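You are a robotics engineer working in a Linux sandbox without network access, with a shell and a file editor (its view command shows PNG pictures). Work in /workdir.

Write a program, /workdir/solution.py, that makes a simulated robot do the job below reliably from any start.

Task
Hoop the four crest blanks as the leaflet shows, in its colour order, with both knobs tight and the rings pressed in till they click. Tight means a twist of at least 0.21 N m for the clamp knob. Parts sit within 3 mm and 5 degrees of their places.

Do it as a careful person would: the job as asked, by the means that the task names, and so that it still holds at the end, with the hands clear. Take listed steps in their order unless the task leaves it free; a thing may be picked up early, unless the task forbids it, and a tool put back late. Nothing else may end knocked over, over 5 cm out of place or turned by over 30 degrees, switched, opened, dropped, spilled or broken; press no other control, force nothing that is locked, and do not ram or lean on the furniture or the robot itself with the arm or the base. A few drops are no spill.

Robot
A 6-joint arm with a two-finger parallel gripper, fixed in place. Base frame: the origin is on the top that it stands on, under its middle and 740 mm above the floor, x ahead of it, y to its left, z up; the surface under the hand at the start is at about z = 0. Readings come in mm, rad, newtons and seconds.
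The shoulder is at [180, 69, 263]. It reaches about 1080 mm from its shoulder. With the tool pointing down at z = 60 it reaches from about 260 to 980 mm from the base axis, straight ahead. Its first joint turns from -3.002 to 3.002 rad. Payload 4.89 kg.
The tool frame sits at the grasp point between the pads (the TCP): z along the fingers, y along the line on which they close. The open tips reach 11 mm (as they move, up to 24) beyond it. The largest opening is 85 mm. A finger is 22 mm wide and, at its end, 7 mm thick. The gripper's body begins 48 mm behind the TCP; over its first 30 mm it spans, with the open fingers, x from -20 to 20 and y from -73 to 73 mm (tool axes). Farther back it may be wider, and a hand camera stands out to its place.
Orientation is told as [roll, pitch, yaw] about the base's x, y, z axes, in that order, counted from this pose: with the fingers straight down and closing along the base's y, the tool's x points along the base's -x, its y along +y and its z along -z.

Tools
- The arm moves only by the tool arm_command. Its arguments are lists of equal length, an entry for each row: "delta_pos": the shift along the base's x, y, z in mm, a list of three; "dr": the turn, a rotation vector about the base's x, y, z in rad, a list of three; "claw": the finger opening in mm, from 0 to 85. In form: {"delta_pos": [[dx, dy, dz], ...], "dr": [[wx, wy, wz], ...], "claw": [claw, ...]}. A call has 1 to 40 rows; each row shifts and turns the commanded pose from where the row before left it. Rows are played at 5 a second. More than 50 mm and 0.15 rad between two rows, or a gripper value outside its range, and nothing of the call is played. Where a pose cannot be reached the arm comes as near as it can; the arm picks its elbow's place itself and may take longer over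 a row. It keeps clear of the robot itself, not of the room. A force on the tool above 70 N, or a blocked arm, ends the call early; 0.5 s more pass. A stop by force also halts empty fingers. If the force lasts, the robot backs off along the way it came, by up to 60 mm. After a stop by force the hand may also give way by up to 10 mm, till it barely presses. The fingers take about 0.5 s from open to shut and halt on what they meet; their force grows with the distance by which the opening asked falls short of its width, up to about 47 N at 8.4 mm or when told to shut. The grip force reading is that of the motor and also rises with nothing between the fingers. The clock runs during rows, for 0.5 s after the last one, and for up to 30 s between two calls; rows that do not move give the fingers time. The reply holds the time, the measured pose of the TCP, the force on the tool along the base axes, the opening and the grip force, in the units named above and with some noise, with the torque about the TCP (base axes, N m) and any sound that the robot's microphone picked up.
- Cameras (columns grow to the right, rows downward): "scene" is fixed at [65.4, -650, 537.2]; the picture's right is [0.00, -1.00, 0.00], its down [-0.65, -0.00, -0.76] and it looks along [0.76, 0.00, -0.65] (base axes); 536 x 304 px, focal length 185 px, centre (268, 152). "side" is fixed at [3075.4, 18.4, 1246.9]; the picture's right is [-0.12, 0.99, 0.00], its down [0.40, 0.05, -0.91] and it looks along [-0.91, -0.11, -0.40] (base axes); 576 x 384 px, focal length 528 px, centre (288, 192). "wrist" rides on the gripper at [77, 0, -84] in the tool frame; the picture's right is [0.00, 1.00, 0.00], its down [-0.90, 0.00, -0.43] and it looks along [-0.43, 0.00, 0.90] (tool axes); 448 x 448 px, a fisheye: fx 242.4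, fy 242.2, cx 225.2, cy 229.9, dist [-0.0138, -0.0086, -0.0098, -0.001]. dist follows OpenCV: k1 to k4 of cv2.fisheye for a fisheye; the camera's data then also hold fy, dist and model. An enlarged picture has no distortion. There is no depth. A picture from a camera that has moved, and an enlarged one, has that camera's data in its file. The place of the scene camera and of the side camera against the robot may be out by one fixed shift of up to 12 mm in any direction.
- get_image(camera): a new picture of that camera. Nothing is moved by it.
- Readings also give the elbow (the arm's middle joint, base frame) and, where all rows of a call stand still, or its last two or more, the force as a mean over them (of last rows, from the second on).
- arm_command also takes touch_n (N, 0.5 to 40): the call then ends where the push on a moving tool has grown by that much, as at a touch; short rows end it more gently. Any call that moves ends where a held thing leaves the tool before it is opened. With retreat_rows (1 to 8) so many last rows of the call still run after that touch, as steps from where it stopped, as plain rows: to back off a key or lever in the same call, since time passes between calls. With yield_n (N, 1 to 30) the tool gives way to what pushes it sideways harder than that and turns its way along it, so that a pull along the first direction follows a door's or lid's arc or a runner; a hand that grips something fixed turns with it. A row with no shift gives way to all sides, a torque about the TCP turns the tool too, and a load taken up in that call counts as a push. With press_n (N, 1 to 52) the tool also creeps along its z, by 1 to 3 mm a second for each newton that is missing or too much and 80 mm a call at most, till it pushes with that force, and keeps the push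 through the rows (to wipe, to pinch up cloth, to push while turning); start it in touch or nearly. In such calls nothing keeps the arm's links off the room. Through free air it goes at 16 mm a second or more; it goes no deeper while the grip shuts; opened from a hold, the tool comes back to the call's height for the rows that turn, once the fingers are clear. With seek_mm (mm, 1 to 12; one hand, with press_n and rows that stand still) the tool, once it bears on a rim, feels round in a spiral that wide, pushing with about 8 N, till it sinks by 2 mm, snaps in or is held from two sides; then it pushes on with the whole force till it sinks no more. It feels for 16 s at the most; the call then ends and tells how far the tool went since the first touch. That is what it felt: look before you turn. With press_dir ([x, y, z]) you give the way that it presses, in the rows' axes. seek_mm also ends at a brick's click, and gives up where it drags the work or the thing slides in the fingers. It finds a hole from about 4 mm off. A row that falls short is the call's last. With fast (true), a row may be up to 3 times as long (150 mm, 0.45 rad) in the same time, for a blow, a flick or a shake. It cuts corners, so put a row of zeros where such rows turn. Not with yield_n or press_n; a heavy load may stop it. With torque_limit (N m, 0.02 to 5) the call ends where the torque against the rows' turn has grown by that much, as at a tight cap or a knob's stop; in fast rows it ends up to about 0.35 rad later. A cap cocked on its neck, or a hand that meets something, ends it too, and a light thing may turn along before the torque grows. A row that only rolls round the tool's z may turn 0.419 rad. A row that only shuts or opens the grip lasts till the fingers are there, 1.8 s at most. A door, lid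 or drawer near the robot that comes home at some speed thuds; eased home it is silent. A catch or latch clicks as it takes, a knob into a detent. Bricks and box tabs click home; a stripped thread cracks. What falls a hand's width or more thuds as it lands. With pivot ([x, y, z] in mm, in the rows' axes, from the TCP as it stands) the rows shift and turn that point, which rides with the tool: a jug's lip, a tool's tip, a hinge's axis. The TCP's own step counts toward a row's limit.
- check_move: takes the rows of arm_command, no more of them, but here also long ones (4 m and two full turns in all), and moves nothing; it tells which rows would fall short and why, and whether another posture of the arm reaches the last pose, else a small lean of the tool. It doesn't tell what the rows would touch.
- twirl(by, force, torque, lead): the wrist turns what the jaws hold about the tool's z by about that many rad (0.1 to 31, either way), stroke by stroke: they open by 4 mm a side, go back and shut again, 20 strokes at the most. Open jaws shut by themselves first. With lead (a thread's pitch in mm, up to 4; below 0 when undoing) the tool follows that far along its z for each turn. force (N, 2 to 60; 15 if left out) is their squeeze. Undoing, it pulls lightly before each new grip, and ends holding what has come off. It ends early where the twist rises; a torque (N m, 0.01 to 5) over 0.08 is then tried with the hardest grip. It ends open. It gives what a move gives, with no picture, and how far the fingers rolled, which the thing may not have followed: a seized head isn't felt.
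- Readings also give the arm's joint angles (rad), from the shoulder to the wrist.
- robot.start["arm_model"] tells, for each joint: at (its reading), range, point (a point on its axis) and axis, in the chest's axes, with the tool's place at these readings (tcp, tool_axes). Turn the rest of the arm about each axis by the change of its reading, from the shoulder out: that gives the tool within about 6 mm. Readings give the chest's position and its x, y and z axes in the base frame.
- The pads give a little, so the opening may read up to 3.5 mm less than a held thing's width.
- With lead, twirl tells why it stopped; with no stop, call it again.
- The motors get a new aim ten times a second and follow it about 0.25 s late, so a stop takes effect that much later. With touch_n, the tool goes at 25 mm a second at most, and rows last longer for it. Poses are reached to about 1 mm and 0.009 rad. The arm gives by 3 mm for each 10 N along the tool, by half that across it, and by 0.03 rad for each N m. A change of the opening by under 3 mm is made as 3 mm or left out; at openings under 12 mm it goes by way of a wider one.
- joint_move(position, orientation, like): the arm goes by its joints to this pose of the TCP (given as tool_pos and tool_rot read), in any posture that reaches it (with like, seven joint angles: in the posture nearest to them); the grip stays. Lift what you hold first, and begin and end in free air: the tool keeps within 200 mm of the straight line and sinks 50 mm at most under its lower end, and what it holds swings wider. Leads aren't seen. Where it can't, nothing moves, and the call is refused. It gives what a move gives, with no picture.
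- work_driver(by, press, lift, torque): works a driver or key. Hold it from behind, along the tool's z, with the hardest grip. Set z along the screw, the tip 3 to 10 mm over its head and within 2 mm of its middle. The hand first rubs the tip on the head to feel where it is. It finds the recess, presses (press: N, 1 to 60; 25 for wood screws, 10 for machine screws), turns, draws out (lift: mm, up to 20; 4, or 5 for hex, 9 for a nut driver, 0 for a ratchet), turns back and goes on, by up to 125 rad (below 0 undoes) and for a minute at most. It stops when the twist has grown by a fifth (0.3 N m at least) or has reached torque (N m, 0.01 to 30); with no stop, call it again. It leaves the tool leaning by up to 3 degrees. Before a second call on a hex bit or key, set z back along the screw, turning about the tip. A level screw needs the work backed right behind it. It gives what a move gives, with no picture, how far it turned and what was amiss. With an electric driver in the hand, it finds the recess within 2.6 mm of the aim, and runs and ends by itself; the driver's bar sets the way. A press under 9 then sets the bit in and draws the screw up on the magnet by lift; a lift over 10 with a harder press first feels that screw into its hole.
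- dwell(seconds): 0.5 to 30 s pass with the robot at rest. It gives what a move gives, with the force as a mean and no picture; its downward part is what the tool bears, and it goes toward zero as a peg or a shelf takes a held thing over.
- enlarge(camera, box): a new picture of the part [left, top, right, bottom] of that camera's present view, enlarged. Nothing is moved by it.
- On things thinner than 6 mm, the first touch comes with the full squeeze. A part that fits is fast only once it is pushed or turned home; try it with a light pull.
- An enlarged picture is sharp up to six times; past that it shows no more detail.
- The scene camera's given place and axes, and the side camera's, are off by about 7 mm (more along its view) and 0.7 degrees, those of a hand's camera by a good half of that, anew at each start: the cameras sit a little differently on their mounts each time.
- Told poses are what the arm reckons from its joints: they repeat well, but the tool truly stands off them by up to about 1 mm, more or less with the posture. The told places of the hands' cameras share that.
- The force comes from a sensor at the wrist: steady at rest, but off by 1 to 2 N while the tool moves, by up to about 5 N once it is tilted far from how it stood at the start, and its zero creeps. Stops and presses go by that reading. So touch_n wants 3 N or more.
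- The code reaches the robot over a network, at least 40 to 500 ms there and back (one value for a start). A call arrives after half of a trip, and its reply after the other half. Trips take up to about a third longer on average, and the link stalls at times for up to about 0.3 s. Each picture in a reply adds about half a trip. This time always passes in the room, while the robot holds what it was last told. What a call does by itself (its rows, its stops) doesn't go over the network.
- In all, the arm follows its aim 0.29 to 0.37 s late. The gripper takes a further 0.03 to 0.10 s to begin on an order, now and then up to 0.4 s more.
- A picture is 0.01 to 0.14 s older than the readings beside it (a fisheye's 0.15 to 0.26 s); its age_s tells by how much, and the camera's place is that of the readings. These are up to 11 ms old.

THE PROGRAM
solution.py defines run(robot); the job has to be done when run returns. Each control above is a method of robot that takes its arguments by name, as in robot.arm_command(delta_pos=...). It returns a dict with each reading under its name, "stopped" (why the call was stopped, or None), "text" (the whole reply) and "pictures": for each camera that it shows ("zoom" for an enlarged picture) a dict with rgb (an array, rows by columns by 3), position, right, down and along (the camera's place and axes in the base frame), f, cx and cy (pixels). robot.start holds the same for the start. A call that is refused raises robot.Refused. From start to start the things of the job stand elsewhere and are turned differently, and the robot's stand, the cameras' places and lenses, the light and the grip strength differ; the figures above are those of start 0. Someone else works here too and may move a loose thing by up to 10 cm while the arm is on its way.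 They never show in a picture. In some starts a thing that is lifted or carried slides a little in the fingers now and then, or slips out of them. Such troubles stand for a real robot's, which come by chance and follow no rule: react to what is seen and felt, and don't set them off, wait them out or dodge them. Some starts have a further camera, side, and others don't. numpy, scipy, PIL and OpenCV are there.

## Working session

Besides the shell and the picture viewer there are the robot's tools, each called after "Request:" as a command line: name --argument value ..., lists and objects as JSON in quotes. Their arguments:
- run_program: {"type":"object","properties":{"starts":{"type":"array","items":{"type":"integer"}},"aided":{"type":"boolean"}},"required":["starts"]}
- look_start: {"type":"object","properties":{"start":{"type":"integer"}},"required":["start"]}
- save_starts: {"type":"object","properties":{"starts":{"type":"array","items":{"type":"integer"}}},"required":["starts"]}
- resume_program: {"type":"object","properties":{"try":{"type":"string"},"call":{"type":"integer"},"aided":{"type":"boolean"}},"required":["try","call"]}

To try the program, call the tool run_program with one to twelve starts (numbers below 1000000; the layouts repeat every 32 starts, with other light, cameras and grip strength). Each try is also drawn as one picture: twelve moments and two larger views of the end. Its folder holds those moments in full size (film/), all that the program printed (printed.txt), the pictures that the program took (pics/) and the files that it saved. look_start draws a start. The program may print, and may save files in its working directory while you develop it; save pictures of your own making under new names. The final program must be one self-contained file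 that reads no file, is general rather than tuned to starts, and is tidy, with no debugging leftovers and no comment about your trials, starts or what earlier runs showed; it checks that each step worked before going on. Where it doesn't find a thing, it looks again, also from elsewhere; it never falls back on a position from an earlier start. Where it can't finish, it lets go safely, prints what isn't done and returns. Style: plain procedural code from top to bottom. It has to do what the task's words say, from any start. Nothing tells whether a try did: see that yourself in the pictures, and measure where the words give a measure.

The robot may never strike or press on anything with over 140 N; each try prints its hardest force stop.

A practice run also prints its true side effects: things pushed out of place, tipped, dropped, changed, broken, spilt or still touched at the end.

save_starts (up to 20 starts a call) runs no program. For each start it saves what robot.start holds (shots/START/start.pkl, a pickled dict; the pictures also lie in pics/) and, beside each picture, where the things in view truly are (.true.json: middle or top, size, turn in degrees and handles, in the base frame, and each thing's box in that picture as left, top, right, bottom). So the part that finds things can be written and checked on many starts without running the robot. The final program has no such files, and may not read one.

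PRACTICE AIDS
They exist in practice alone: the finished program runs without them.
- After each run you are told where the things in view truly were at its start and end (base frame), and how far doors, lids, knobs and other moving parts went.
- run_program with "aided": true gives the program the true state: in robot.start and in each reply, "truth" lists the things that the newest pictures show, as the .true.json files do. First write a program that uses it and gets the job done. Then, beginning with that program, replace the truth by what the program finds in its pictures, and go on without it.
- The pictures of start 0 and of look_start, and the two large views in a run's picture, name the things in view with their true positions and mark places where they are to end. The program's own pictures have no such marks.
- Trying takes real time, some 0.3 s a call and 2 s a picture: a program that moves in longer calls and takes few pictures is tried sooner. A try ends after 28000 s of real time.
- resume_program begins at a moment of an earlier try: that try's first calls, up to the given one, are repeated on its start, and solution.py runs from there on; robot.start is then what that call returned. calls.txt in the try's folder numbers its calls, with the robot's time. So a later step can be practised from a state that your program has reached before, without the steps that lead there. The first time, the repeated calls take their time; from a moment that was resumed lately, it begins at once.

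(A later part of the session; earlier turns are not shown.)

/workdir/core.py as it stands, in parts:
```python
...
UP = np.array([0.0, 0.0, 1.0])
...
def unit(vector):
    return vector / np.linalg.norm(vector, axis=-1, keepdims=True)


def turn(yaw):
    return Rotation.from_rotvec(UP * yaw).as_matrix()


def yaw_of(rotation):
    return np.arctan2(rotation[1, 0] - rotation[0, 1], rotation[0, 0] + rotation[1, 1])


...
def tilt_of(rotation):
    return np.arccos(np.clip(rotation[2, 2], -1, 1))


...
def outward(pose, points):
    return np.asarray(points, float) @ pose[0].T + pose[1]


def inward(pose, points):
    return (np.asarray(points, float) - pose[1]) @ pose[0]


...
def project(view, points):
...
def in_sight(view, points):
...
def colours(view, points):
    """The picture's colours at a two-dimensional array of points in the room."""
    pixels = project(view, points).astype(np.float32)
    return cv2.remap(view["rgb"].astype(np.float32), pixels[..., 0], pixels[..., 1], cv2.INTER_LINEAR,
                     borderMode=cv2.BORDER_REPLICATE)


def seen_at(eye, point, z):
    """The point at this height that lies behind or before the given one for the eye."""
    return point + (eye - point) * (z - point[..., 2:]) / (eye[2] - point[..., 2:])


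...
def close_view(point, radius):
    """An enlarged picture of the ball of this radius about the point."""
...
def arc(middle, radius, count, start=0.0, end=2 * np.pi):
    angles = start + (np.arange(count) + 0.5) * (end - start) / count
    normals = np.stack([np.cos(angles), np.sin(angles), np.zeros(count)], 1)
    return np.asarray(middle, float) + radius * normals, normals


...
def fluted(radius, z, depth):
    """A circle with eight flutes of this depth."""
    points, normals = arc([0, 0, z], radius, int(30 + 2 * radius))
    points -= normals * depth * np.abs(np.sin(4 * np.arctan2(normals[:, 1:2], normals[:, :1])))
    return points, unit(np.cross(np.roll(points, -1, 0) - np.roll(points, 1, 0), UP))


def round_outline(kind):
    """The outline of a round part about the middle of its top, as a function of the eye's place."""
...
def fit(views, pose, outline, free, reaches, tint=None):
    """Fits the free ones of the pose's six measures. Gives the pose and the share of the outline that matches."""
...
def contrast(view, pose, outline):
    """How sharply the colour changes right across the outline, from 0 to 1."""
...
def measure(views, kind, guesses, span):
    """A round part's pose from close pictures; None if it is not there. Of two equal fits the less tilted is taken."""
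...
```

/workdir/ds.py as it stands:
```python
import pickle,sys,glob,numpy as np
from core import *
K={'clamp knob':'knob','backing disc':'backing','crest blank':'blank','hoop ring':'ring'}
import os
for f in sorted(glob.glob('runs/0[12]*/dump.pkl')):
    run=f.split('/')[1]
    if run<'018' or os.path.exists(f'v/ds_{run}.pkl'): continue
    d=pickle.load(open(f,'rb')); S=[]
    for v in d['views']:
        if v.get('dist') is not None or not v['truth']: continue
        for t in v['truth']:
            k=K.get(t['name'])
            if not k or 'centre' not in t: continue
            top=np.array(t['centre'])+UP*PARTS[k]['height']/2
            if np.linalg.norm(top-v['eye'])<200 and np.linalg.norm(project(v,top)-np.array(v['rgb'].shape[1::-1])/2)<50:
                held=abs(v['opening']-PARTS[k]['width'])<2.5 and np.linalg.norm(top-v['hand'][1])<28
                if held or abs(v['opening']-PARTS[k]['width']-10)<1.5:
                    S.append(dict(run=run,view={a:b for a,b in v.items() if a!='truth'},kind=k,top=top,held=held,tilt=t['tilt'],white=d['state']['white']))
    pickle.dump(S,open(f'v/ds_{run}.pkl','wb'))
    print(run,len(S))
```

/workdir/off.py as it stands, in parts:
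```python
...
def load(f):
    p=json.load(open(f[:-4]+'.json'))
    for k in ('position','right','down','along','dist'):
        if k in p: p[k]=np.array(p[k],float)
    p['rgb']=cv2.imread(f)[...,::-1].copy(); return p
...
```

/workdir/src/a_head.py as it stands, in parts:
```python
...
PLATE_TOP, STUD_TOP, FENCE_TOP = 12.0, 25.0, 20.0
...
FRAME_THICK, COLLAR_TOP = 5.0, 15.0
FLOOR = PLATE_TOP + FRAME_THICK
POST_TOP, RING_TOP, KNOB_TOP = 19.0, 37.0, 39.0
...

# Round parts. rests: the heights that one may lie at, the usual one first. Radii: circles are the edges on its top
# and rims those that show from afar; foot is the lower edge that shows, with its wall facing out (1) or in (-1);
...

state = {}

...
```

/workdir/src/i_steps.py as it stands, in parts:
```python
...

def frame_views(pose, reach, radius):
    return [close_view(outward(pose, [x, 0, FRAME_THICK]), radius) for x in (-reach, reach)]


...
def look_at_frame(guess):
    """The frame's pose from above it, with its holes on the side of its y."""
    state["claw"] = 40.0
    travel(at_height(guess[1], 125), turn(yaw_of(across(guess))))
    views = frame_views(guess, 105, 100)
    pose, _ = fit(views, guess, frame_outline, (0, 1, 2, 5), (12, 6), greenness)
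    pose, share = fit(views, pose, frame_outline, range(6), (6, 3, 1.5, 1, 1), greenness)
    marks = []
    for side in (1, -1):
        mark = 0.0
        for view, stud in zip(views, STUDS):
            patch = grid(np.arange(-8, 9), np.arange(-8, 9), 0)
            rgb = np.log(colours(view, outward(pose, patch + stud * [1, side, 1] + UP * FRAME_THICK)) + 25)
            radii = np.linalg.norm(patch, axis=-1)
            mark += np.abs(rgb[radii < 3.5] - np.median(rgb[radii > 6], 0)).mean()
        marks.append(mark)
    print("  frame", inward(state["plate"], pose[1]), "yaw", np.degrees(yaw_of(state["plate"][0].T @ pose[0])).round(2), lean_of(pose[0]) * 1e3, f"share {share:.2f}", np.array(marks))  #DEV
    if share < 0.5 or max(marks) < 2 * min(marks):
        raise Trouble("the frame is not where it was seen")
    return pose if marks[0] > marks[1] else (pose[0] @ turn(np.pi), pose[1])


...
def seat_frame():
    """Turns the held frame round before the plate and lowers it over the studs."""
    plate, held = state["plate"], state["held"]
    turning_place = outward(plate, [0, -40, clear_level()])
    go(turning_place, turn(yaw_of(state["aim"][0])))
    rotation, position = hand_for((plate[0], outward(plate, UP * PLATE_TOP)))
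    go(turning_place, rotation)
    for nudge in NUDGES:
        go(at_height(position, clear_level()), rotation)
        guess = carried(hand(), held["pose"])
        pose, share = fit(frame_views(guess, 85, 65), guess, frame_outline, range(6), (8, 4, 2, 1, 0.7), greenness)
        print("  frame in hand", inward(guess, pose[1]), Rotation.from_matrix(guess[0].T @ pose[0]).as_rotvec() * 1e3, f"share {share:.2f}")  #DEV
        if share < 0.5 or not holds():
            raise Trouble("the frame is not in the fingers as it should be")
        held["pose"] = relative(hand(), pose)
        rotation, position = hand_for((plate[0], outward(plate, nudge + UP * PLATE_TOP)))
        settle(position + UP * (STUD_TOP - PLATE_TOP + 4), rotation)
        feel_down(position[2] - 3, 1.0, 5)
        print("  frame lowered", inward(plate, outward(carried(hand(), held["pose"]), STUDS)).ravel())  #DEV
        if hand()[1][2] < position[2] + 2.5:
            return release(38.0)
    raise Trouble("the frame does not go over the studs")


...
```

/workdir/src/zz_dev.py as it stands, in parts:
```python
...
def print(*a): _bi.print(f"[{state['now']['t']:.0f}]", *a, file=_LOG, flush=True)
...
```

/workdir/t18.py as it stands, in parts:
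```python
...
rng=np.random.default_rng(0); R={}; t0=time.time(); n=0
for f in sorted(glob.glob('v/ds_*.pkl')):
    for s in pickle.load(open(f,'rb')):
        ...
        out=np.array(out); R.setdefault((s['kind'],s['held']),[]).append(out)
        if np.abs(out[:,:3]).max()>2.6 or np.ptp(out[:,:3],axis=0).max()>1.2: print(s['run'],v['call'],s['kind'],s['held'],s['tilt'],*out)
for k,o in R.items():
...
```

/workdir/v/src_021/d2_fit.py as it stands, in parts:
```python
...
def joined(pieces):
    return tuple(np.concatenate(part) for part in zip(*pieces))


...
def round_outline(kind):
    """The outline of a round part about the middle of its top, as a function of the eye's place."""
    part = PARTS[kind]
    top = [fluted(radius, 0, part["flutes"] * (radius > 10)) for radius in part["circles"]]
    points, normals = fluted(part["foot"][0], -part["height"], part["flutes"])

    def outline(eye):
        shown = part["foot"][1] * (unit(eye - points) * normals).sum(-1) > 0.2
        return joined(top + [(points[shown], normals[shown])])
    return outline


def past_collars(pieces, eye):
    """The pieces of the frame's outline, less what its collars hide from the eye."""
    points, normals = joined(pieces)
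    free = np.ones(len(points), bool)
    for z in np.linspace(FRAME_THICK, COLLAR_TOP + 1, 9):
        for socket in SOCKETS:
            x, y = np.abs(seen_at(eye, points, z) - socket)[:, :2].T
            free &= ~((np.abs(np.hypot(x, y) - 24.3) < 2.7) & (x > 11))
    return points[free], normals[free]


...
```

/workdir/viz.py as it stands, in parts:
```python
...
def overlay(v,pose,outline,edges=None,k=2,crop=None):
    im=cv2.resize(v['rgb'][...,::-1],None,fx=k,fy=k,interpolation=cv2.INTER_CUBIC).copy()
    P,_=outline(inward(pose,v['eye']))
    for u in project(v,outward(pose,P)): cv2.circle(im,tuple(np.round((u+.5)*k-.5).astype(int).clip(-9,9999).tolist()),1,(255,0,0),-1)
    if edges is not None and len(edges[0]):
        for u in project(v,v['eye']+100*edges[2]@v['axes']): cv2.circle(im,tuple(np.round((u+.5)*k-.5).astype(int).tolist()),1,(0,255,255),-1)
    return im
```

```bash
cd /workdir && awk '/STEP frame/,/STEP knob 1/' runs/024_start46/log.txt | grep -v stock | cut -c1-170; awk '/STEP knob 2/,/STEP finding the sock/' runs/024_start46/log.txt | grep -v "stock\|settled\|measure knob score 0.[0-3]" | cut -c1-150
```

```text
[58] STEP frame 29
[74]   frame [ 26.29 112.84  12.54] yaw 172.19 [-11.   -10.12   0.  ] share 0.60 [1.48 0.01]
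[92]   frame in hand [-1.89 -1.97  0.02] [10.78  7.89  3.55] share 0.57
[98]   frame lowered [-168.39   11.76   23.46  167.6    10.68   23.87]
[100]   frame in hand [-0.25  0.39 -0.34] [20.65 -0.67  1.49] share 0.49
[100] TROUBLE mount_frame () the frame is not in the fingers as it should be
[155]   frame [ 30.14 111.97  12.33] yaw 172.44 [-5.51 -9.19  0.  ] share 0.67 [1.48 0.02]
[173]   frame in hand [-0.99 -1.58  0.49] [23.01  4.63  0.64] share 0.55
[178]   frame lowered [-168.56   11.07   23.79  167.43   12.9    24.64]
[179]   frame in hand [0.74 0.61 0.33] [20.64 -1.32 -1.97] share 0.53
[186]   frame lowered [-167.71   11.81   24.86  168.29   11.28   25.12]
[187]   frame in hand [ 1.17 -0.37 -0.15] [-36.35   5.42  -2.57] share 0.53
[194]   frame lowered [-167.89   12.12   13.58  168.1    10.74   12.36]
[204]   frame [-0.4   0.39 11.88] yaw -0.21 [ 5.91 -0.47  0.  ] share 0.78 [0.56 0.01]
[204] STEP knob 1 96
[520] STEP knob 2 169
[526]   measure knob score 0.79 share 0.80 contrast 0.73 [950.7  408.75  24.15] [ 0.01  0.03 -0.  ]
[526]   take knob [952.63 409.41  22.  ] swing -0.0 lean [ 0.   -0.35  0.  ]
[541]   measure knob score 0.74 share 0.75 contrast 0.68 [729.5  291.82  62.39] [-0.02 -0.03  0.  ]
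[541]   in hand: moved [ 3.31 -0.57 -4.62] axis [-0.03  0.    0.01] TRUTH clamp knob [-0.95 -0.35  0.77] tilt 0
[546]   lowered: off [-0.39  0.09] underside 21.09
[562]   measure knob score 0.70 share 0.75 contrast 0.68 [729.85 286.14  62.4 ] [ 0.01 -0.02  0.  ]
[562]   in hand: moved [-0.2   0.53 -0.1 ] axis [-0.02  0.    0.01] TRUTH clamp knob [-3.77  0.08  5.  ] tilt 0
[568]   lowered: off [ 0.04 -0.42] underside 21.54
[584]   measure knob score 0.70 share 0.73 contrast 0.68 [729.69 287.19  62.48] [-0.01 -0.03 -0.  ]
[584]   in hand: moved [-0.18 -0.45  0.6 ] axis [-0.02  0.    0.01] TRUTH clamp knob [-4.25 -0.09  4.78] tilt 0
[591]   lowered: off [-0.13 -0.03] underside 21.45
[606]   measure knob score 0.70 share 0.76 contrast 0.70 [729.42 286.38  62.47] [-0.01 -0.02  0.  ]
[606]   in hand: moved [-0.3   0.2   0.24] axis [-0.02  0.    0.01] TRUTH clamp knob [-4.16  0.32  5.38] tilt 0
[611]   lowered: off [0.13 0.46] underside 20.79
[627]   measure knob score 0.69 share 0.73 contrast 0.69 [730.55 288.21  62.72] [ 0.02 -0.02  0.  ]
[627]   in hand: moved [ 0.01 -0.19 -0.19] axis [-0.03 -0.    0.01] TRUTH clamp knob [-3.8   0.03  4.68] tilt 0
[632]   lowered: off [-0.03 -0.32] underside 20.89
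[647]   measure knob score 0.71 share 0.77 contrast 0.70 [728.59 285.94  62.69] [-0.01 -0.03  0.  ]
[647]   in hand: moved [-0.23  0.17  0.47] axis [-0.02  0.01  0.01] TRUTH clamp knob [-3.81  0.46  5.34] tilt 0
[653]   lowered: off [0.12 0.29] underside 21.2
[668]   measure knob score 0.72 share 0.74 contrast 0.69 [729.79 286.16  62.67] [-0.01 -0.02  0.  ]
[668]   in hand: moved [ 0.39 -0.06 -0.47] axis [-0.02  0.    0.01] TRUTH clamp knob [-3.35  0.45  4.42] tilt 0
[674]   lowered: off [ 0.62 -0.81] underside 21.13
[683] TROUBLE fit_knob (1,) stopped in row 3: the held thing left the tool; the commanded pose is now the measured one
[703]   TRUTH tilted clamp knob [491.0, 49.0, 28.0] 180 [-168.45   12.92   28.  ]
[716]   measure knob score 0.67 share 0.54 contrast 0.57 [730.91 286.25  48.43] [0.01 0.   0.  ]
[716]   found near knob [730.91 286.25  48.43] 0.01
[716]   measure knob score 0.48 share 0.35 contrast 0.49 [766.46 214.13  54.58] [ 0.05 -0.02  0.  ]
[716]   measure knob score 0.40 share 0.31 contrast 0.36 [710.54 239.43  49.79] [ 0.19  0.29 -0.  ]
[744]   measure knob score 0.71 share 0.83 contrast 0.70 [730.71 286.79  43.83] [ 0. -0.  0.]
[750]   take knob [733.74 287.63  39.  ] swing -0.0 lean [ 0.  0. -0.]
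[759] TROUBLE fit_knob (1,) stopped in row 2: the held thing left the tool; the commanded pose is now the measured one
[780]   TRUTH tilted clamp knob [491.0, 49.0, 28.0] 180 [-168.45   12.92   28.  ]
[792]   measure knob score 0.41 share 0.36 contrast 0.43 [726.93 135.97  43.38] [ 0.17 -0.06 -0.  ]
[792]   measure knob score 0.42 share 0.34 contrast 0.38 [655.98 191.25  34.47] [-0.02  0.23 -0.  ]
[792]   measure knob score 0.41 share 0.29 contrast 0.36 [699.35 234.19  39.23] [ 0.06 -0.12 -0.  ]
[792]   measure knob score 0.71 share 0.55 contrast 0.57 [730.56 285.9   51.17] [-0.14 -0.01 -0.  ]
[792]   found near knob [730.56 285.9   51.17] 0.14
[792]   measure knob score 0.51 share 0.39 contrast 0.48 [761.27 209.87  51.85] [-0.03 -0.01 -0.  ]
[823]   measure knob score 0.69 share 0.59 contrast 0.71 [729.52 286.38  45.6 ] [ 0.06 -0.03  0.  ]
[829]   measure knob score 0.73 share 0.63 contrast 0.70 [729.36 286.55  46.02] [-0.01 -0.01 -0.  ]
[834]   take knob [729.36 286.55  46.02] swing -0.45 lean [-0.   -0.01 -0.  ]
[847]   measure knob score 0.62 share 0.91 contrast 0.78 [729.65 289.65  57.22] [ 0.01 -0.02  0.  ]
[847]   in hand: moved [  3.23  -0.39 -10.  ] axis [-0.01 -0.02 -0.  ] TRUTH clamp knob [ 1.52  0.19 -8.22] tilt 0
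[852]   lowered: off [0.32 0.48] underside 22.62
[866]   measure knob score 0.61 share 0.87 contrast 0.77 [730.44 284.52  57.  ] [-0.04 -0.08  0.  ]
[866]   in hand: moved [-1.07  0.09  1.28] axis [-0.09 -0.02 -0.  ] TRUTH clamp knob [-0.67  0.59  2.28] tilt 5
[871]   lowered: off [-0.22  0.03] underside 22.86
[892]   height 45.240524096682
[1039]   height 39.240524096682
[1041] STEP finding the sockets 326
```

```bash
cd /workdir && awk '$2>1325 && $2<1337 || $2>1384 && $2<1392' runs/024_start46/calls.log | cut -c1-260; awk '$2>600 && $2<612 || $2>672 && $2<684' runs/024_start45/calls.log | cut -c1-260
```

```text
451 1327.0 arm_c  [38.5, -39.2, -75.0] 54.0 > [612.5, 56.2, 75.1] [-0.003, -0.005, -0.442] F [-1.09, 0.01, -0.23] Tz 0.0 w 54.0 0.1 
454 1330.3 arm_c  [0.1, -0.1, 0.0] 54.0 > [612.5, 56.3, 75.1] [-0.003, -0.005, -0.442] F [-1.23, 0.02, -0.19] Tz 0.0 w 54.0 0.1 
455 1331.8 arm_c  [0.0, -0.0, -36.0] 54.0 > [613.1, 56.1, 38.5] [-0.003, -0.005, -0.442] F [-0.55, -0.32, 0.0] Tz 0.01 w 54.0 0.1 
456 1333.5 arm_c {'touch_n': 4} [0.0, 0.0, -20.0] 54.0 > [613.1, 56.4, 34.6] [-0.005, -0.005, -0.442] F [-0.8, -0.6, 0.8] Tz -0.01 w 54.0 0.2 stopped in row 4: the force on the tool changed by as much as was asked; the commanded pose now lies on the ro
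457 1335.0 arm_c  [0.0, 0.0, 40.4] 54.0 > [613.3, 56.2, 74.5] [-0.003, -0.005, -0.442] F [-1.6, -0.22, -0.26] Tz -0.02 w 54.0 0.1 
474 1386.3 arm_c  [-0.9, -0.4, 1.3] 54.0 > [612.6, 56.7, 75.5] [0.003, -0.002, -1.347] F [-1.11, -0.26, -0.42] Tz -0.02 w 54.0 0.0 
475 1387.9 arm_c  [-0.0, 0.0, -36.0] 54.0 > [612.9, 56.4, 39.0] [0.003, -0.002, -1.347] F [-0.73, -0.43, -0.24] Tz 0.0 w 54.0 0.1 
476 1389.7 arm_c {'touch_n': 4} [0.0, 0.0, -20.0] 54.0 > [613.1, 56.8, 32.3] [0.002, -0.002, -1.347] F [-1.4, -0.2, 0.7] Tz 0.01 w 54.5 1.0 stopped in row 5: the force on the tool changed by as much as was asked; the commanded pose now lies on the ro
477 1391.2 arm_c  [0.0, 0.0, 42.7] 54.0 > [612.7, 56.8, 75.0] [0.003, -0.002, -1.347] F [-1.49, -0.45, -0.27] Tz -0.02 w 54.0 0.1 
159 603.1 arm_c  [-8.8, 49.2, -13.5] 54.0 > [317.8, -713.4, 75.2] [0.009, -0.318, -1.557] F [-1.23, -0.62, 0.47] Tz 0.05 w 54.1 0.0 
160 604.8 arm_c  [0.0, -0.0, -29.6] 54.0 > [317.8, -713.4, 45.0] [0.009, -0.316, -1.557] F [-1.13, -0.73, 0.13] Tz 0.07 w 54.1 0.0 
161 607.5 arm_c {'touch_n': 4} [0.0, 0.0, -20.0] 54.0 > [317.7, -713.0, 26.9] [0.007, -0.318, -1.557] F [-0.8, -0.4, 3.2] Tz 0.04 w 54.1 0.8 
162 609.5 arm_c  [0.0, 0.0, 0.0] 40.0 > [318.2, -713.6, 27.9] [0.005, -0.321, -1.557] F [-0.45, -0.42, 4.61] Tz 0.02 w 40.5 0.5 
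163 611.4 arm_c  [0.0, 0.0, 49.6] 40.0 > [318.0, -713.4, 75.3] [0.007, -0.318, -1.556] F [-1.02, -0.43, 0.15] Tz 0.04 w 40.0 0.1 
185 673.5 arm_c  [-3.7, -0.4, -1.6] 54.0 > [311.4, -706.3, 74.5] [0.02, 0.22, -2.449] F [-0.84, 0.34, -1.54] Tz -0.03 w 54.1 0.1 
186 675.2 arm_c  [0.0, 0.0, -29.3] 54.0 > [311.4, -706.2, 45.1] [0.02, 0.22, -2.449] F [-0.88, 0.19, -1.86] Tz -0.01 w 54.1 0.1 
187 678.0 arm_c {'touch_n': 4} [0.0, 0.0, -20.0] 54.0 > [311.9, -706.4, 29.3] [0.021, 0.22, -2.449] F [-1.2, 0.8, -0.7] Tz -0.03 w 54.1 0.0 stopped in row 9: the force on the tool changed by as much as was asked; the commanded pose now lies on the ro
188 679.7 arm_c  [0.0, 0.0, 1.8] 54.0 > [311.7, -706.5, 31.2] [0.02, 0.22, -2.449] F [-0.88, 0.26, -1.56] Tz -0.02 w 54.1 0.1 
189 681.6 arm_c  [0.0, 0.0, 0.0] 40.0 > [311.7, -706.6, 31.5] [0.021, 0.218, -2.449] F [-0.74, 0.21, -0.64] Tz -0.02 w 40.0 0.0 
190 683.4 arm_c  [0.0, 0.0, 43.9] 40.0 > [311.9, -706.0, 74.8] [0.02, 0.22, -2.449] F [-1.11, 0.6, -1.24] Tz -0.02 w 40.0 0.1 
```

```bash
cd /workdir
python3 ds.py; cat show.py; grep enlarge runs/024_start46/calls.log | awk '$1>29 && $1<200' | cut -d' ' -f1 | tr '\n' ' '; python3 - <<'E'
import pickle,numpy as np,core,viz,cv2
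from core import *
core.print=lambda *a:None
np.set_printoptions(suppress=True,precision=2)
S=[s for s in pickle.load(open('v/ds_024_start46.pkl','rb')) if s['kind']=='knob']
print([(s['view']['call'],s['held']) for s in S])
s=[s for s in S if s['held'] and s['view']['call']>169][0]; v=s['view']; o=round_outline('knob')
ims=[]
for gs in ([(np.eye(3),s['top'])],[(np.eye(3),s['top']+UP*z) for z in (0,-2.5,2.5,-5,5,-8)]):
    p=measure([v],'knob',gs,9); print(p[1]-s['top'],contrast(v,p,o))
    im=viz.overlay(v,p,o,k=3); u=(project(v,s['top']-UP*8)*3).astype(int)
    ims.append((255*(im[u[1]-330:u[1]+330,u[0]-330:u[0]+330]/255.)**.6).astype(np.uint8))
cv2.imwrite('v/a.png',np.hstack(ims))
E
```

```text
022_start10 8
023_start10 60
024_start45 17
024_start46 32
import pickle,sys,numpy as np,cv2
d=pickle.load(open(f'runs/{sys.argv[1]}/dump.pkl','rb'))
want=[int(a) for a in sys.argv[2:]]
ims=[]
for v in d['views']:
    if v['call'] in want:
        im=cv2.resize(v['rgb'][...,::-1],(448,448)).copy(); cv2.putText(im,str(v['call']),(5,20),0,.7,(0,0,255),2); ims.append(im)
n=min(4,len(ims))
while len(ims)%n: ims.append(ims[0]*0)
cv2.imwrite('v/a.png',np.vstack([np.hstack(ims[i:i+n]) for i in range(0,len(ims),n)]))
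32 33 41 42 47 48 68 69 77 78 82 83 88 89 95 96 99 118 121 123 130 138 146 173 181 190 [(99, False), (121, False), (123, False), (130, np.True_), (138, np.True_), (146, np.True_), (173, False), (181, np.True_), (190, np.True_), (200, np.True_), (210, np.True_), (219, np.True_), (228, np.True_), (237, np.True_), (260, False), (284, False), (286, False), (296, np.True_), (304, np.True_)]
[ 0.49  5.95 -3.69] 0.6937737
[ 0.5   5.9  -3.66] 0.6941642
```

View /workdir/v/a.png

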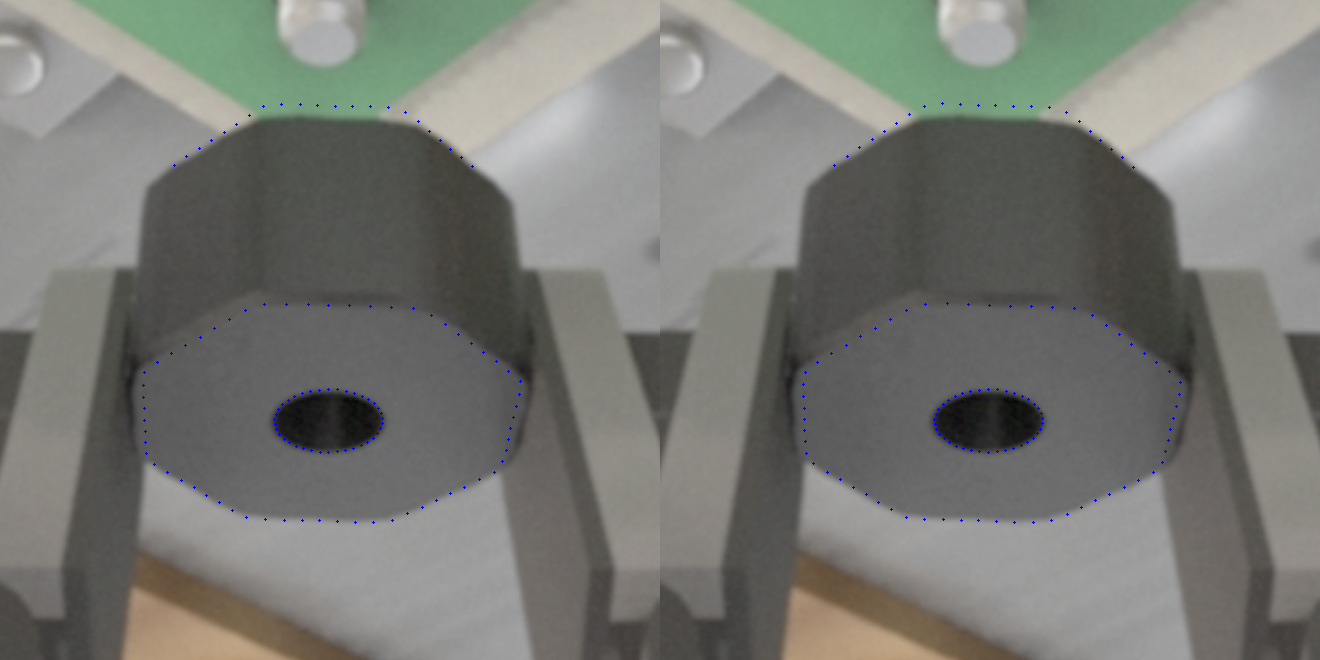

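```bash
cd /workdir && rm -f v/ds_022* v/ds_023* && sed -i "s/if run<'018' or/if run<'018' or run[:3] in ('022','023') or/" ds.py && python3 - <<'E'
import pickle,glob,numpy as np,core,viz,cv2
from core import *
np.set_printoptions(suppress=True,precision=2)
S=[s for f in sorted(glob.glob('v/ds_*.pkl')) for s in pickle.load(open(f,'rb')) if s['kind']=='knob']
for s in S: s['ang']=np.degrees(np.arccos(unit(s['view']['eye']-s['top'])[2]))
pickle.dump(S,open('v/knobs.pkl','wb'))
print(len(S),sorted(int(s['ang']) for s in S))
S=[s for s in S if s['tilt']<2]
S.sort(key=lambda s:s['ang'])
pick=[S[0],S[len(S)//4],S[len(S)//2],S[-22],S[-16],S[-12],S[-9],S[-1]]
ims=[]
for s in pick:
    v=s['view']; k=v['f']/np.linalg.norm(s['top']-v['eye']); u=project(v,s['top']-UP*9)
    h=int(24*k); im=cv2.getRectSubPix(v['rgb'][...,::-1].copy(),(2*h,2*h),tuple(map(float,u)))
    im=(255*(cv2.resize(im,(350,350),interpolation=cv2.INTER_CUBIC)/255.)**.55).astype(np.uint8)
    cv2.putText(im,f"{s['run']} {s['ang']:.0f} w{v['opening']}",(3,15),0,.5,(0,0,255)); ims.append(im)
cv2.imwrite('v/a.png',np.vstack([np.hstack(ims[:4]),np.hstack(ims[4:])]))
E
```

```text
95 [11, 14, 24, 27, 27, 27, 27, 27, 27, 28, 28, 28, 28, 28, 28, 28, 28, 28, 28, 28, 28, 28, 28, 28, 28, 28, 29, 29, 29, 29, 29, 29, 29, 30, 30, 30, 30, 30, 30, 32, 32, 33, 33, 34, 36, 36, 36, 36, 37, 37, 37, 37, 37, 37, 37, 37, 37, 37, 37, 37, 37, 38, 38, 38, 38, 38, 38, 38, 38, 38, 38, 38, 39, 39, 39, 39, 39, 39, 40, 41, 41, 41, 41, 43, 44, 46, 48, 56, 56, 56, 56, 56, 56, 57, 60]
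```

View /workdir/v/a.png

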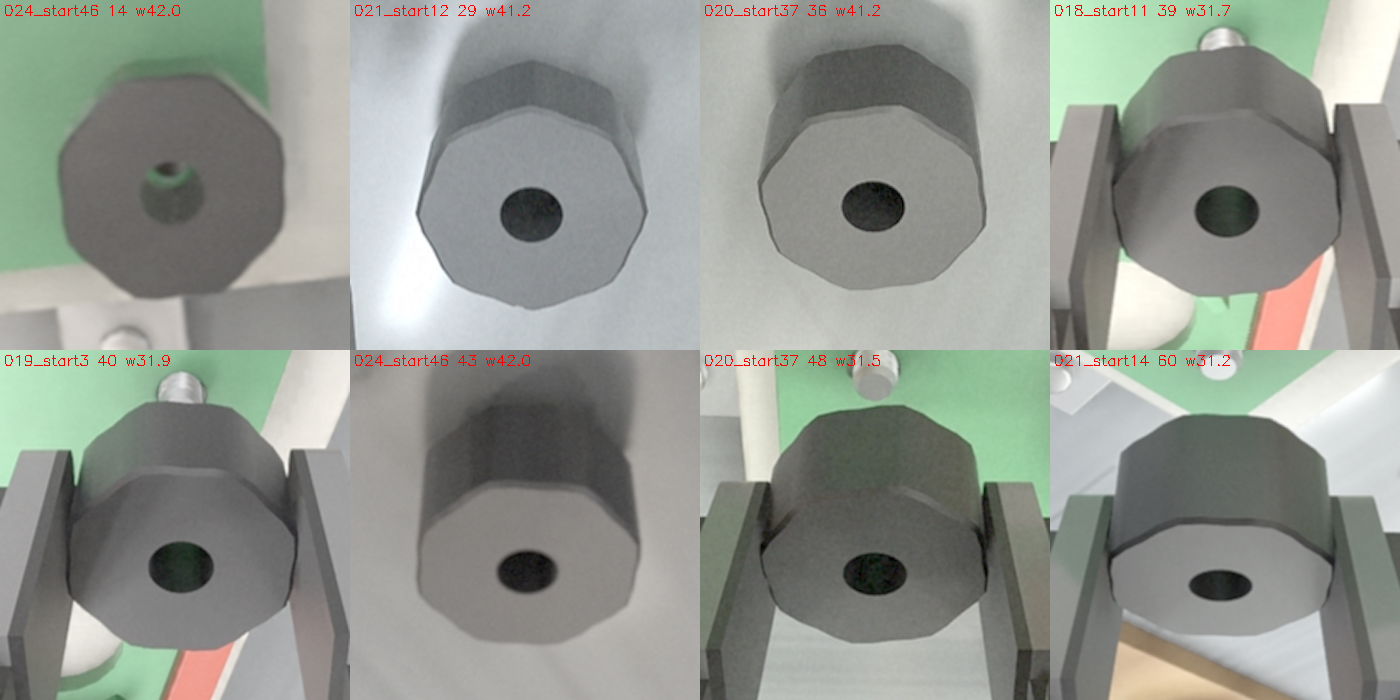

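```bash
cd /workdir && cat > t23.py <<'E'
import pickle,os,sys,numpy as np,core,viz,cv2
from core import *
core.print=lambda *a:None
np.set_printoptions(suppress=True,precision=2,linewidth=200)
S=[s for s in pickle.load(open('v/knobs.pkl','rb')) if s['tilt']<2]
if not os.path.exists('v/knobpose.pkl'):
    P=[measure([s['view']],'knob',[(np.eye(3),s['top'])],9) for s in S]; pickle.dump(P,open('v/knobpose.pkl','wb'))
P=pickle.load(open('v/knobpose.pkl','rb'))
# mean edge profile across each edge, with the pose at the true height on the hole's ray
rows={k:[] for k in ('near top','far top','side top','foot<35','foot35-45','foot>45','hole')}
off=np.arange(-3,3.01,0.1)
for s,p in zip(S,P):
    if p is None: continue
    v=s['view']; pose=(turn(yaw_of(p[0])),seen_at(v['eye'],p[1],s['top'][2]))
    pose,_=fit([v],pose,lambda e:arc([0,0,0],4.27,40),(0,1),(1,.5))
    eye=inward(pose,v['eye']); way=unit(eye[:2])
    def prof(r,z,depth,sel):
        pts,n=fluted(r,z,depth); m=sel(n[:,:2]@way)
        g=outward(pose,pts[m,None]+n[m,None]*off[:,None]); ok=in_sight(v,g).all(1)
        if not ok.any(): return np.zeros(len(off))
        a=np.linalg.norm(np.gradient(np.log(colours(v,g)+25),axis=1),axis=-1)[ok].mean(0); return a/a.max()
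    rows['near top'].append(prof(15.62,0,1.05,lambda c:c>.7)); rows['far top'].append(prof(15.62,0,1.05,lambda c:c<-.7))
    rows['side top'].append(prof(15.62,0,1.05,lambda c:(c>-.4)&(c<.1))); rows['hole'].append(prof(4.27,0,0,lambda c:c<2))
    rows['foot<35' if s['ang']<35 else 'foot35-45' if s['ang']<45 else 'foot>45'].append(prof(14.6,-22,1.05,lambda c:c>.7))
img=np.full((7*110,620,3),255,np.uint8)
for i,(k,r) in enumerate(rows.items()):
    r=np.array(r); im=cv2.resize(np.uint8(255*r),(610,100),interpolation=cv2.INTER_NEAREST); img[i*110:i*110+100,:610]=im[...,None]
    cv2.putText(img,k,(3,i*110+15),0,.5,(0,0,255)); print(k,len(r),'peak',np.median(off[r.argmax(1)]).round(2),np.percentile(off[r.argmax(1)],[15,85]))
img[:,305]=(0,0,255); img[:,205]=img[:,405]=(255,0,0)
cv2.imwrite('v/a.png',img)
E
python3 t23.py
```

```text
near top 85 peak 0.0 [-0.2  0.9]
far top 85 peak -0.1 [-0.3  0.1]
side top 85 peak 0.2 [-3.   0.4]
foot<35 41 peak -0.1 [-0.2  0.4]
foot35-45 34 peak -0.8 [-1.  -0.7]
foot>45 10 peak -2.05 [-3.   -1.83]
hole 85 peak 0.0 [-0.2  0. ]
```

View /workdir/v/a.png

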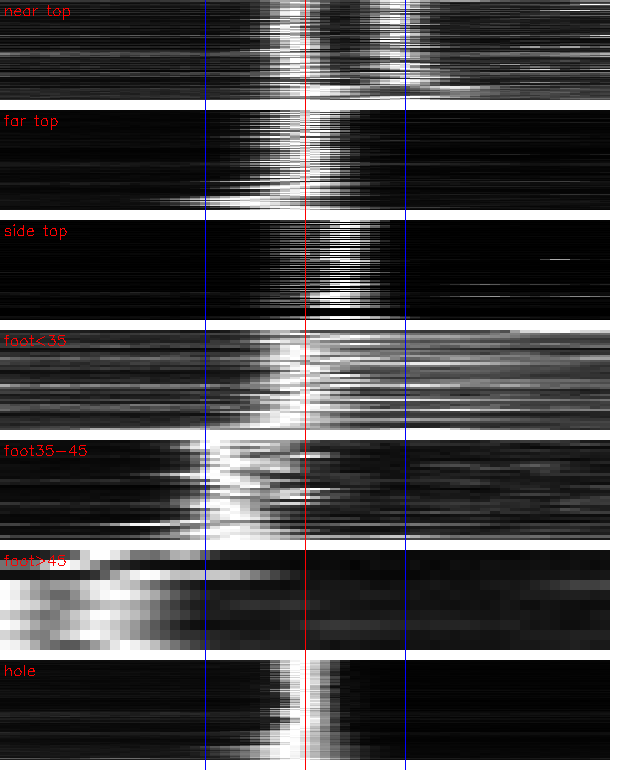

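```bash
cd /workdir && python3 show.py 024_start46 121 123 130 41 42 47 48 82
```

```text
(no output)
```

View /workdir/v/a.png

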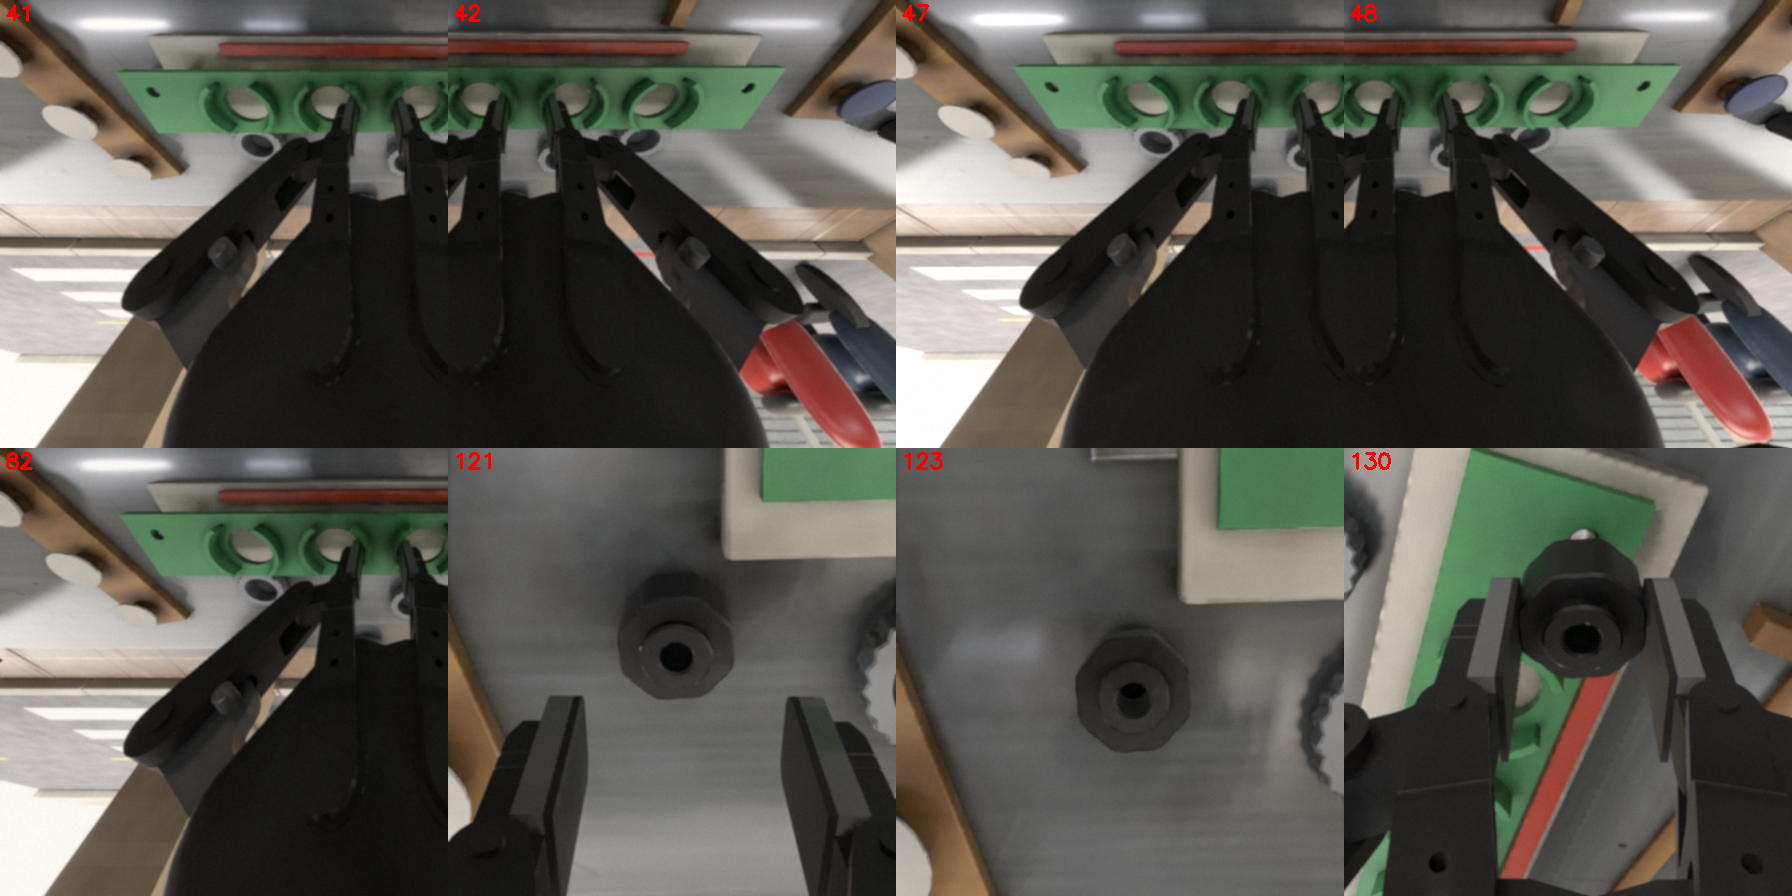

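```bash
cd /workdir && python3 - <<'E'
import re,glob,numpy as np,pickle
for d in sorted(glob.glob('runs/01[89]*')+glob.glob('runs/02[01]*')+glob.glob('runs/024*')):
    out=[];step='';prev=''
    for l in open(d+'/log.txt'):
        m=re.search(r'STEP (\w+ ?\d?)',l)
        if m: step=m.group(1)
        m=re.search(r'in hand: moved \[(.*?)\].*TRUTH (\w+ \w+) \[(.*?)\] tilt (\d+)',l)
        if m:
            t=np.array(m.group(3).split(),float)
            if np.linalg.norm(t)>2.6 and step+'s' not in ''.join(out): out.append(f'{step}s{t.round(0)}t{m.group(4)}')
        m=re.search(r'frame in hand \[(.*?)\]',l)
        if m and np.linalg.norm(np.array(m.group(1).split(),float))>2.6: out.append('frame'+m.group(1))
        if 'TROUBLE' in l and ('left the tool' in l or 'slipped' in l) and 'DROPPED' not in prev: out.append('SLIP '+step)
        prev=l
    print(d[5:],*out,sep=' | ')
d=pickle.load(open('runs/024_start46/dump.pkl','rb'))
print({v['call']:(v['rgb'].shape,round(v['f'])) for v in d['views'] if v['call'] in (32,41,121,130)})
E
grep -h "frame in hand\|  frame \[" runs/02[01]*/log.txt | sed 's/.*share/share/' | cut -c1-10 | sort | uniq -c | tr '\n' ' '
```

```text
018_start11 | SLIP pressing  | ring 4s[-1. -0.  6.]t0 | SLIP pressing 
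019_start2 | SLIP ring 4
019_start3 | backing 4s[ 3.  0. -3.]t1
019_start4
019_start9 | SLIP knob 1 | knob 1s[-5. -1.  4.]t1
020_start32 | blank 1s[ 4. -0. -4.]t4
020_start33
020_start37
020_start38
020_start39 | frame-0.47 -1.07 -2.79 | backing 3s[-0.  0.  3.]t1 | ring 1s[0. 0. 3.]t0
020_start41 | SLIP ring 4
021_start10 | SLIP frame 3
021_start12
021_start13
021_start14 | knob 2s[-2.  1.  1.]t0
021_start15
021_start8
024_start45 | knob 1s[ 1. -0. -4.]t0
024_start46 | frame-1.89 -1.97  0.02 | knob 1s[ 3.  0. -4.]t180 | knob 2s[-4.  0.  5.]t0 | SLIP knob 2 | SLIP knob 2
{32: ((448, 448, 3), 286), 41: ((448, 448, 3), 173), 121: ((448, 448, 3), 628), 130: ((448, 448, 3), 534)}
      1 share 0.55       2 share 0.57       1 share 0.58       2 share 0.59       3 share 0.64       2 share 0.65       1 share 0.66       3 share 0.67       1 share 0.68       2 share 0.69       1 share 0.71       2 share 0.73       1 share 0.74       1 share 0.75       4 share 0.76       3 share 0.78       2 share 0.79       1 share 0.80       1 share 0.81       2 share 0.82       2 share 0.84       1 share 0.85       1 share 0.87       1 share 0.89       1 share 0.90 
```

```bash
cd /workdir && python3 - <<'E'
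p='src/a_head.py'; s=open(p).read()
old=s[s.index('# Round parts.'):s.index('state = {}')]
new='''# Round parts. rests: the heights that one may lie at, the usual one first. rims: the radii that show from afar.
# edges: each with its radius, its depth under the top, and between which facings toward the eye it shows.
# face: the band of radii that has its colour. hold: how far under its top it is held, and how far up the fingers.
PARTS = {
    "knob": {"width": 31.5, "height": 22.0, "rests": (0.0, PLATE_TOP, FLOOR), "rims": (15.3,), "flutes": 1.05,
             "edges": ((4.27, 0, -1, 1), (15.52, 0, -1, 1), (16.0, 0.75, -0.3, 1), (15.9, 18.3, 0.2, 1)),
             "face": (6, 13), "hold": (6.0, 7.0), "claw": 20.0},
    "backing": {"width": 44.0, "height": 2.0, "rests": (POST_TOP, 0.0, 10.0), "rims": (22.0,), "flutes": 0,
                "edges": ((21.85, 0, -1, 1), (21.75, 2, 0.2, 1)),
                "face": (0, 19.5), "hold": (1.0, 3.5), "claw": 40.0},
    "blank": {"width": 44.0, "height": 3.0, "rests": (POST_TOP, 0.0, 10.0), "rims": (22.0,), "flutes": 0,
              "edges": ((19.5, 0, -1, 1), (21.9, 0, -1, 1), (21.9, 3, 0.2, 1)),
              "face": (0, 17), "hold": (1.5, 4.0), "claw": 40.0},
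    "ring": {"width": 52.0, "height": 15.0, "rests": (0.0, PLATE_TOP), "rims": (18.2, 25.0), "flutes": 0,
             "edges": ((18.2, 0, -1, 1), (18.3, 15, -1, -0.2)),
             "face": (19.5, 23.5), "hold": (4.0, 4.0), "claw": 44.0},
}

'''
s=s.replace(old,new); open(p,'w').write(s)
p='src/d2_fit.py'; s=open(p).read()
old=s[s.index('    part = PARTS[kind]\n    top = [fluted'):s.index('def past_collars')]
new='''    edges = [(*fluted(radius, -depth, PARTS[kind]["flutes"] * (radius > 10)), *facings)
             for radius, depth, *facings in PARTS[kind]["edges"]]

    def outline(eye):
        pieces = []
        for points, normals, least, most in edges:
            facing = (unit(eye - points) * normals).sum(-1)
            shown = (facing > least) & (facing < most)
            pieces.append((points[shown], normals[shown]))
        return joined(pieces)
    return outline


'''
s=s.replace(old,new); open(p,'w').write(s)
p='src/i_steps.py'; s=open(p).read()
s=s.replace('''def frame_views(pose, reach, radius):
    return [close_view(outward(pose, [x, 0, FRAME_THICK]), radius) for x in (-reach, reach)]''','''def frame_views(pose, radius):
    return [close_view(outward(pose, [x, 0, FRAME_THICK]), radius) for x in (-145, 145, -50, 50)]''')
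s=s.replace('frame_views(guess, 105, 100)','frame_views(guess, 62)').replace('frame_views(guess, 85, 65)','frame_views(guess, 42)')
open(p,'w').write(s)
E
./mk.sh; sed -i "s/print(s\['run'\],v\['call'\]/print(s['run'],v['call']/" t18.py; (python3 t18.py knob > v/k.txt &  python3 t18.py ring > v/r.txt; wait); cat v/k.txt v/r.txt | cut -c1-200
```

```text
018_start11 52 knob False 0 [-1.6 -1.   4.2  2.6] [-1.2 -0.9  3.6  2. ]
019_start2 72 knob False 0 [-1.1  0.6  3.3  2.3] [-1.1  0.6  3.3  2.3]
019_start3 67 knob False 0 [-2.4 -0.7  3.2  3.2] [-2.4 -0.7  3.3  3.4]
019_start3 100 knob False 0 [-2.1  0.2  3.1  2.9] [-1.   0.1  1.   0.3]
019_start9 74 knob False 29 [ 2.9  5.8 -2.2 -0.7] [ 2.9  5.8 -2.1 -0.5]
020_start32 57 knob False 0 [-1.5 -1.3  3.6  3.2] [-0.2 -1.3  1.2  0.2]
020_start33 54 knob False 0 [-2.4 -2.1  3.4  2.5] [-2.4 -2.1  3.4  2.5]
020_start38 86 knob False 0 [-2.2 -0.2  3.9  2.3] [-2.1 -0.2  3.6  2.1]
021_start10 126 knob False 0 [-2.2  1.   4.1  2.5] [-2.1  1.   4.   2.4]
021_start14 92 knob True 0 [ 3.5 -0.5 -1.5  0.6] [ 3.5 -0.5 -1.5  0.6]
021_start8 61 knob False 0 [-3.1  0.   3.8  3. ] [-2.9  0.   3.4  2.7]
024_start46 121 knob False 180 [   2.1    0.5   -3.4 -171.6] [   2.1    0.5   -3.3 -171.8]
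024_start46 130 knob True 180 [  -2.3   -0.8    3.1 -178.6] [  -2.    -0.7    2.8 -178.6]
024_start46 138 knob True 180 [  -2.6   -0.4    3.5 -178.4] [  -2.2   -0.4    2.9 -178.1]
024_start46 146 knob True 180 [  -2.3   -0.2    3.  -179. ] [  -2.3   -0.2    3.  -179. ]
024_start46 173 knob False 0 [-2.2  0.1  3.   2.1] [-0.   0.2  0.7  0.1]
024_start46 181 knob True 0 [ 2.8 -0.3 -1.6  0.7] [ 2.7 -0.3 -1.6  0.7]
024_start46 210 knob True 0 [ 2.8 -0.3 -1.8  0.5] [ 2.8 -0.3 -1.8  0.5]
('knob', False) 46 bad 21 mean [-0.19, 0.22, 1.31, -4.29] sd [0.66, 0.79, 0.63, 29.41] spread [0.02, 0.01, 0.03, 0.07]
('knob', np.True_) 49 bad 12 mean [0.73, -0.15, -0.3, 0.47] sd [1.01, 0.51, 0.53, 0.36] spread [0.01, 0.0, 0.01, 0.02]
1.6554754018783568
('ring', False) 66 bad 0 mean [0.56, 0.16, -0.4, 0.26] sd [0.6, 0.74, 0.33, 0.17] spread [0.0, 0.0, 0.01, 0.01]
('ring', np.True_) 60 bad 0 mean [0.8, 0.1, -0.56, 0.3] sd [0.72, 0.79, 0.35, 0.2] spread [0.0, 0.0, 0.0, 0.0]
0.5534933086425539
```

```bash
cd /workdir && cat > t24.py <<'E'
import pickle,sys,numpy as np,core
from core import *
np.set_printoptions(suppress=True,precision=2,linewidth=200)
core.print=lambda *a:None
H,F=(4.27,0,-1,1),(15.9,18.3,0.2,1)
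V={'A':(H,(15.52,0,-1,-.3),(16,.75,-.3,1),(15.52,0,.25,1),F),
   'B':(H,(15.52,0,-1,-.3),(16,.75,-.3,.25),(15.52,0,.25,1),F),
   'C':(H,(15.52,0,-1,-.3),(16,.75,-.3,.25),F),
   'D':(H,(15.62,0,-1,1),F),
   'E':(H,(15.75,.3,-1,1),F)}
S=[s for s in pickle.load(open('v/knobs.pkl','rb')) if s['tilt']<90]
for k in sys.argv[1:]:
    PARTS['knob']['edges']=V[k]; rng=np.random.default_rng(0); R=[]
    for s in S:
        g=s['top']+rng.normal(0,1.5,3); v=s['view']
        p=measure([v],'knob',[(np.eye(3),g+UP*z) for z in (0,-2.5,2.5,-5,5)],9)
        R.append(np.full(4,99.) if p is None else np.r_[(p[1]-s['top'])@turn(yaw_of(v['hand'][0])),np.degrees(tilt_of(p[0]))-s['tilt']])
    R=np.array(R); held=np.array([bool(s['held']) for s in S]); ok=np.array([s['tilt']<9 for s in S]); ang=np.array([s['ang'] for s in S])
    for name,m in (('lying',~held&ok),('held<45',held&(ang<45)),('held>45',held&(ang>=45))):
        print(k,name,m.sum(),'mean',R[m].mean(0),'sd',R[m].std(0),'z range',R[m,2].min().round(1),R[m,2].max().round(1),flush=True)
E
(python3 t24.py A C E > v/k.txt &  python3 t24.py B D > v/r.txt; wait); cat v/k.txt v/r.txt
```

```text
A lying 43 mean [-0.15  0.1   1.02  0.58] sd [0.67 0.84 0.46 0.29] z range 0.1 2.2
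A held<45 36 mean [ 0.56 -0.14 -0.25  0.42] sd [0.92 0.54 0.38 0.36] z range -1.2 0.4
A held>45 10 mean [ 2.44 -0.28 -1.4   0.7 ] sd [0.61 0.29 0.41 0.18] z range -1.8 -0.8
C lying 43 mean [-0.12  0.11  1.02  0.62] sd [0.75 0.83 0.5  0.33] z range -0.1 2.4
C held<45 36 mean [ 0.67 -0.14 -0.34  0.36] sd [0.96 0.54 0.4  0.3 ] z range -1.1 0.4
C held>45 10 mean [ 2.48 -0.26 -1.27  0.51] sd [0.56 0.29 0.36 0.19] z range -1.7 -0.6
E lying 43 mean [-0.48  0.12  1.5   1.48] sd [0.9  0.85 1.   0.71] z range -0.3 4.2
E held<45 36 mean [ 0.87 -0.14 -0.45  0.64] sd [0.95 0.54 0.4  0.58] z range -1.4 0.5
E held>45 10 mean [ 2.23 -0.26 -1.03  0.41] sd [0.52 0.28 0.33 0.21] z range -1.4 -0.3
B lying 43 mean [-0.17  0.11  1.04  0.67] sd [0.65 0.83 0.49 0.75] z range 0.0 2.3
B held<45 36 mean [ 0.66 -0.14 -0.33  0.32] sd [0.93 0.54 0.38 0.32] z range -1.3 0.4
B held>45 10 mean [ 2.44 -0.25 -1.38  0.65] sd [0.61 0.29 0.4  0.15] z range -1.8 -0.8
D lying 43 mean [-0.54  0.1   1.61  1.41] sd [1.03 0.84 1.31 1.21] z range -0.4 4.4
D held<45 36 mean [ 0.8  -0.13 -0.5   0.26] sd [0.88 0.54 0.35 0.31] z range -1.4 0.1
D held>45 10 mean [ 2.49 -0.25 -1.4   0.39] sd [0.6  0.28 0.38 0.14] z range -1.8 -0.8
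```

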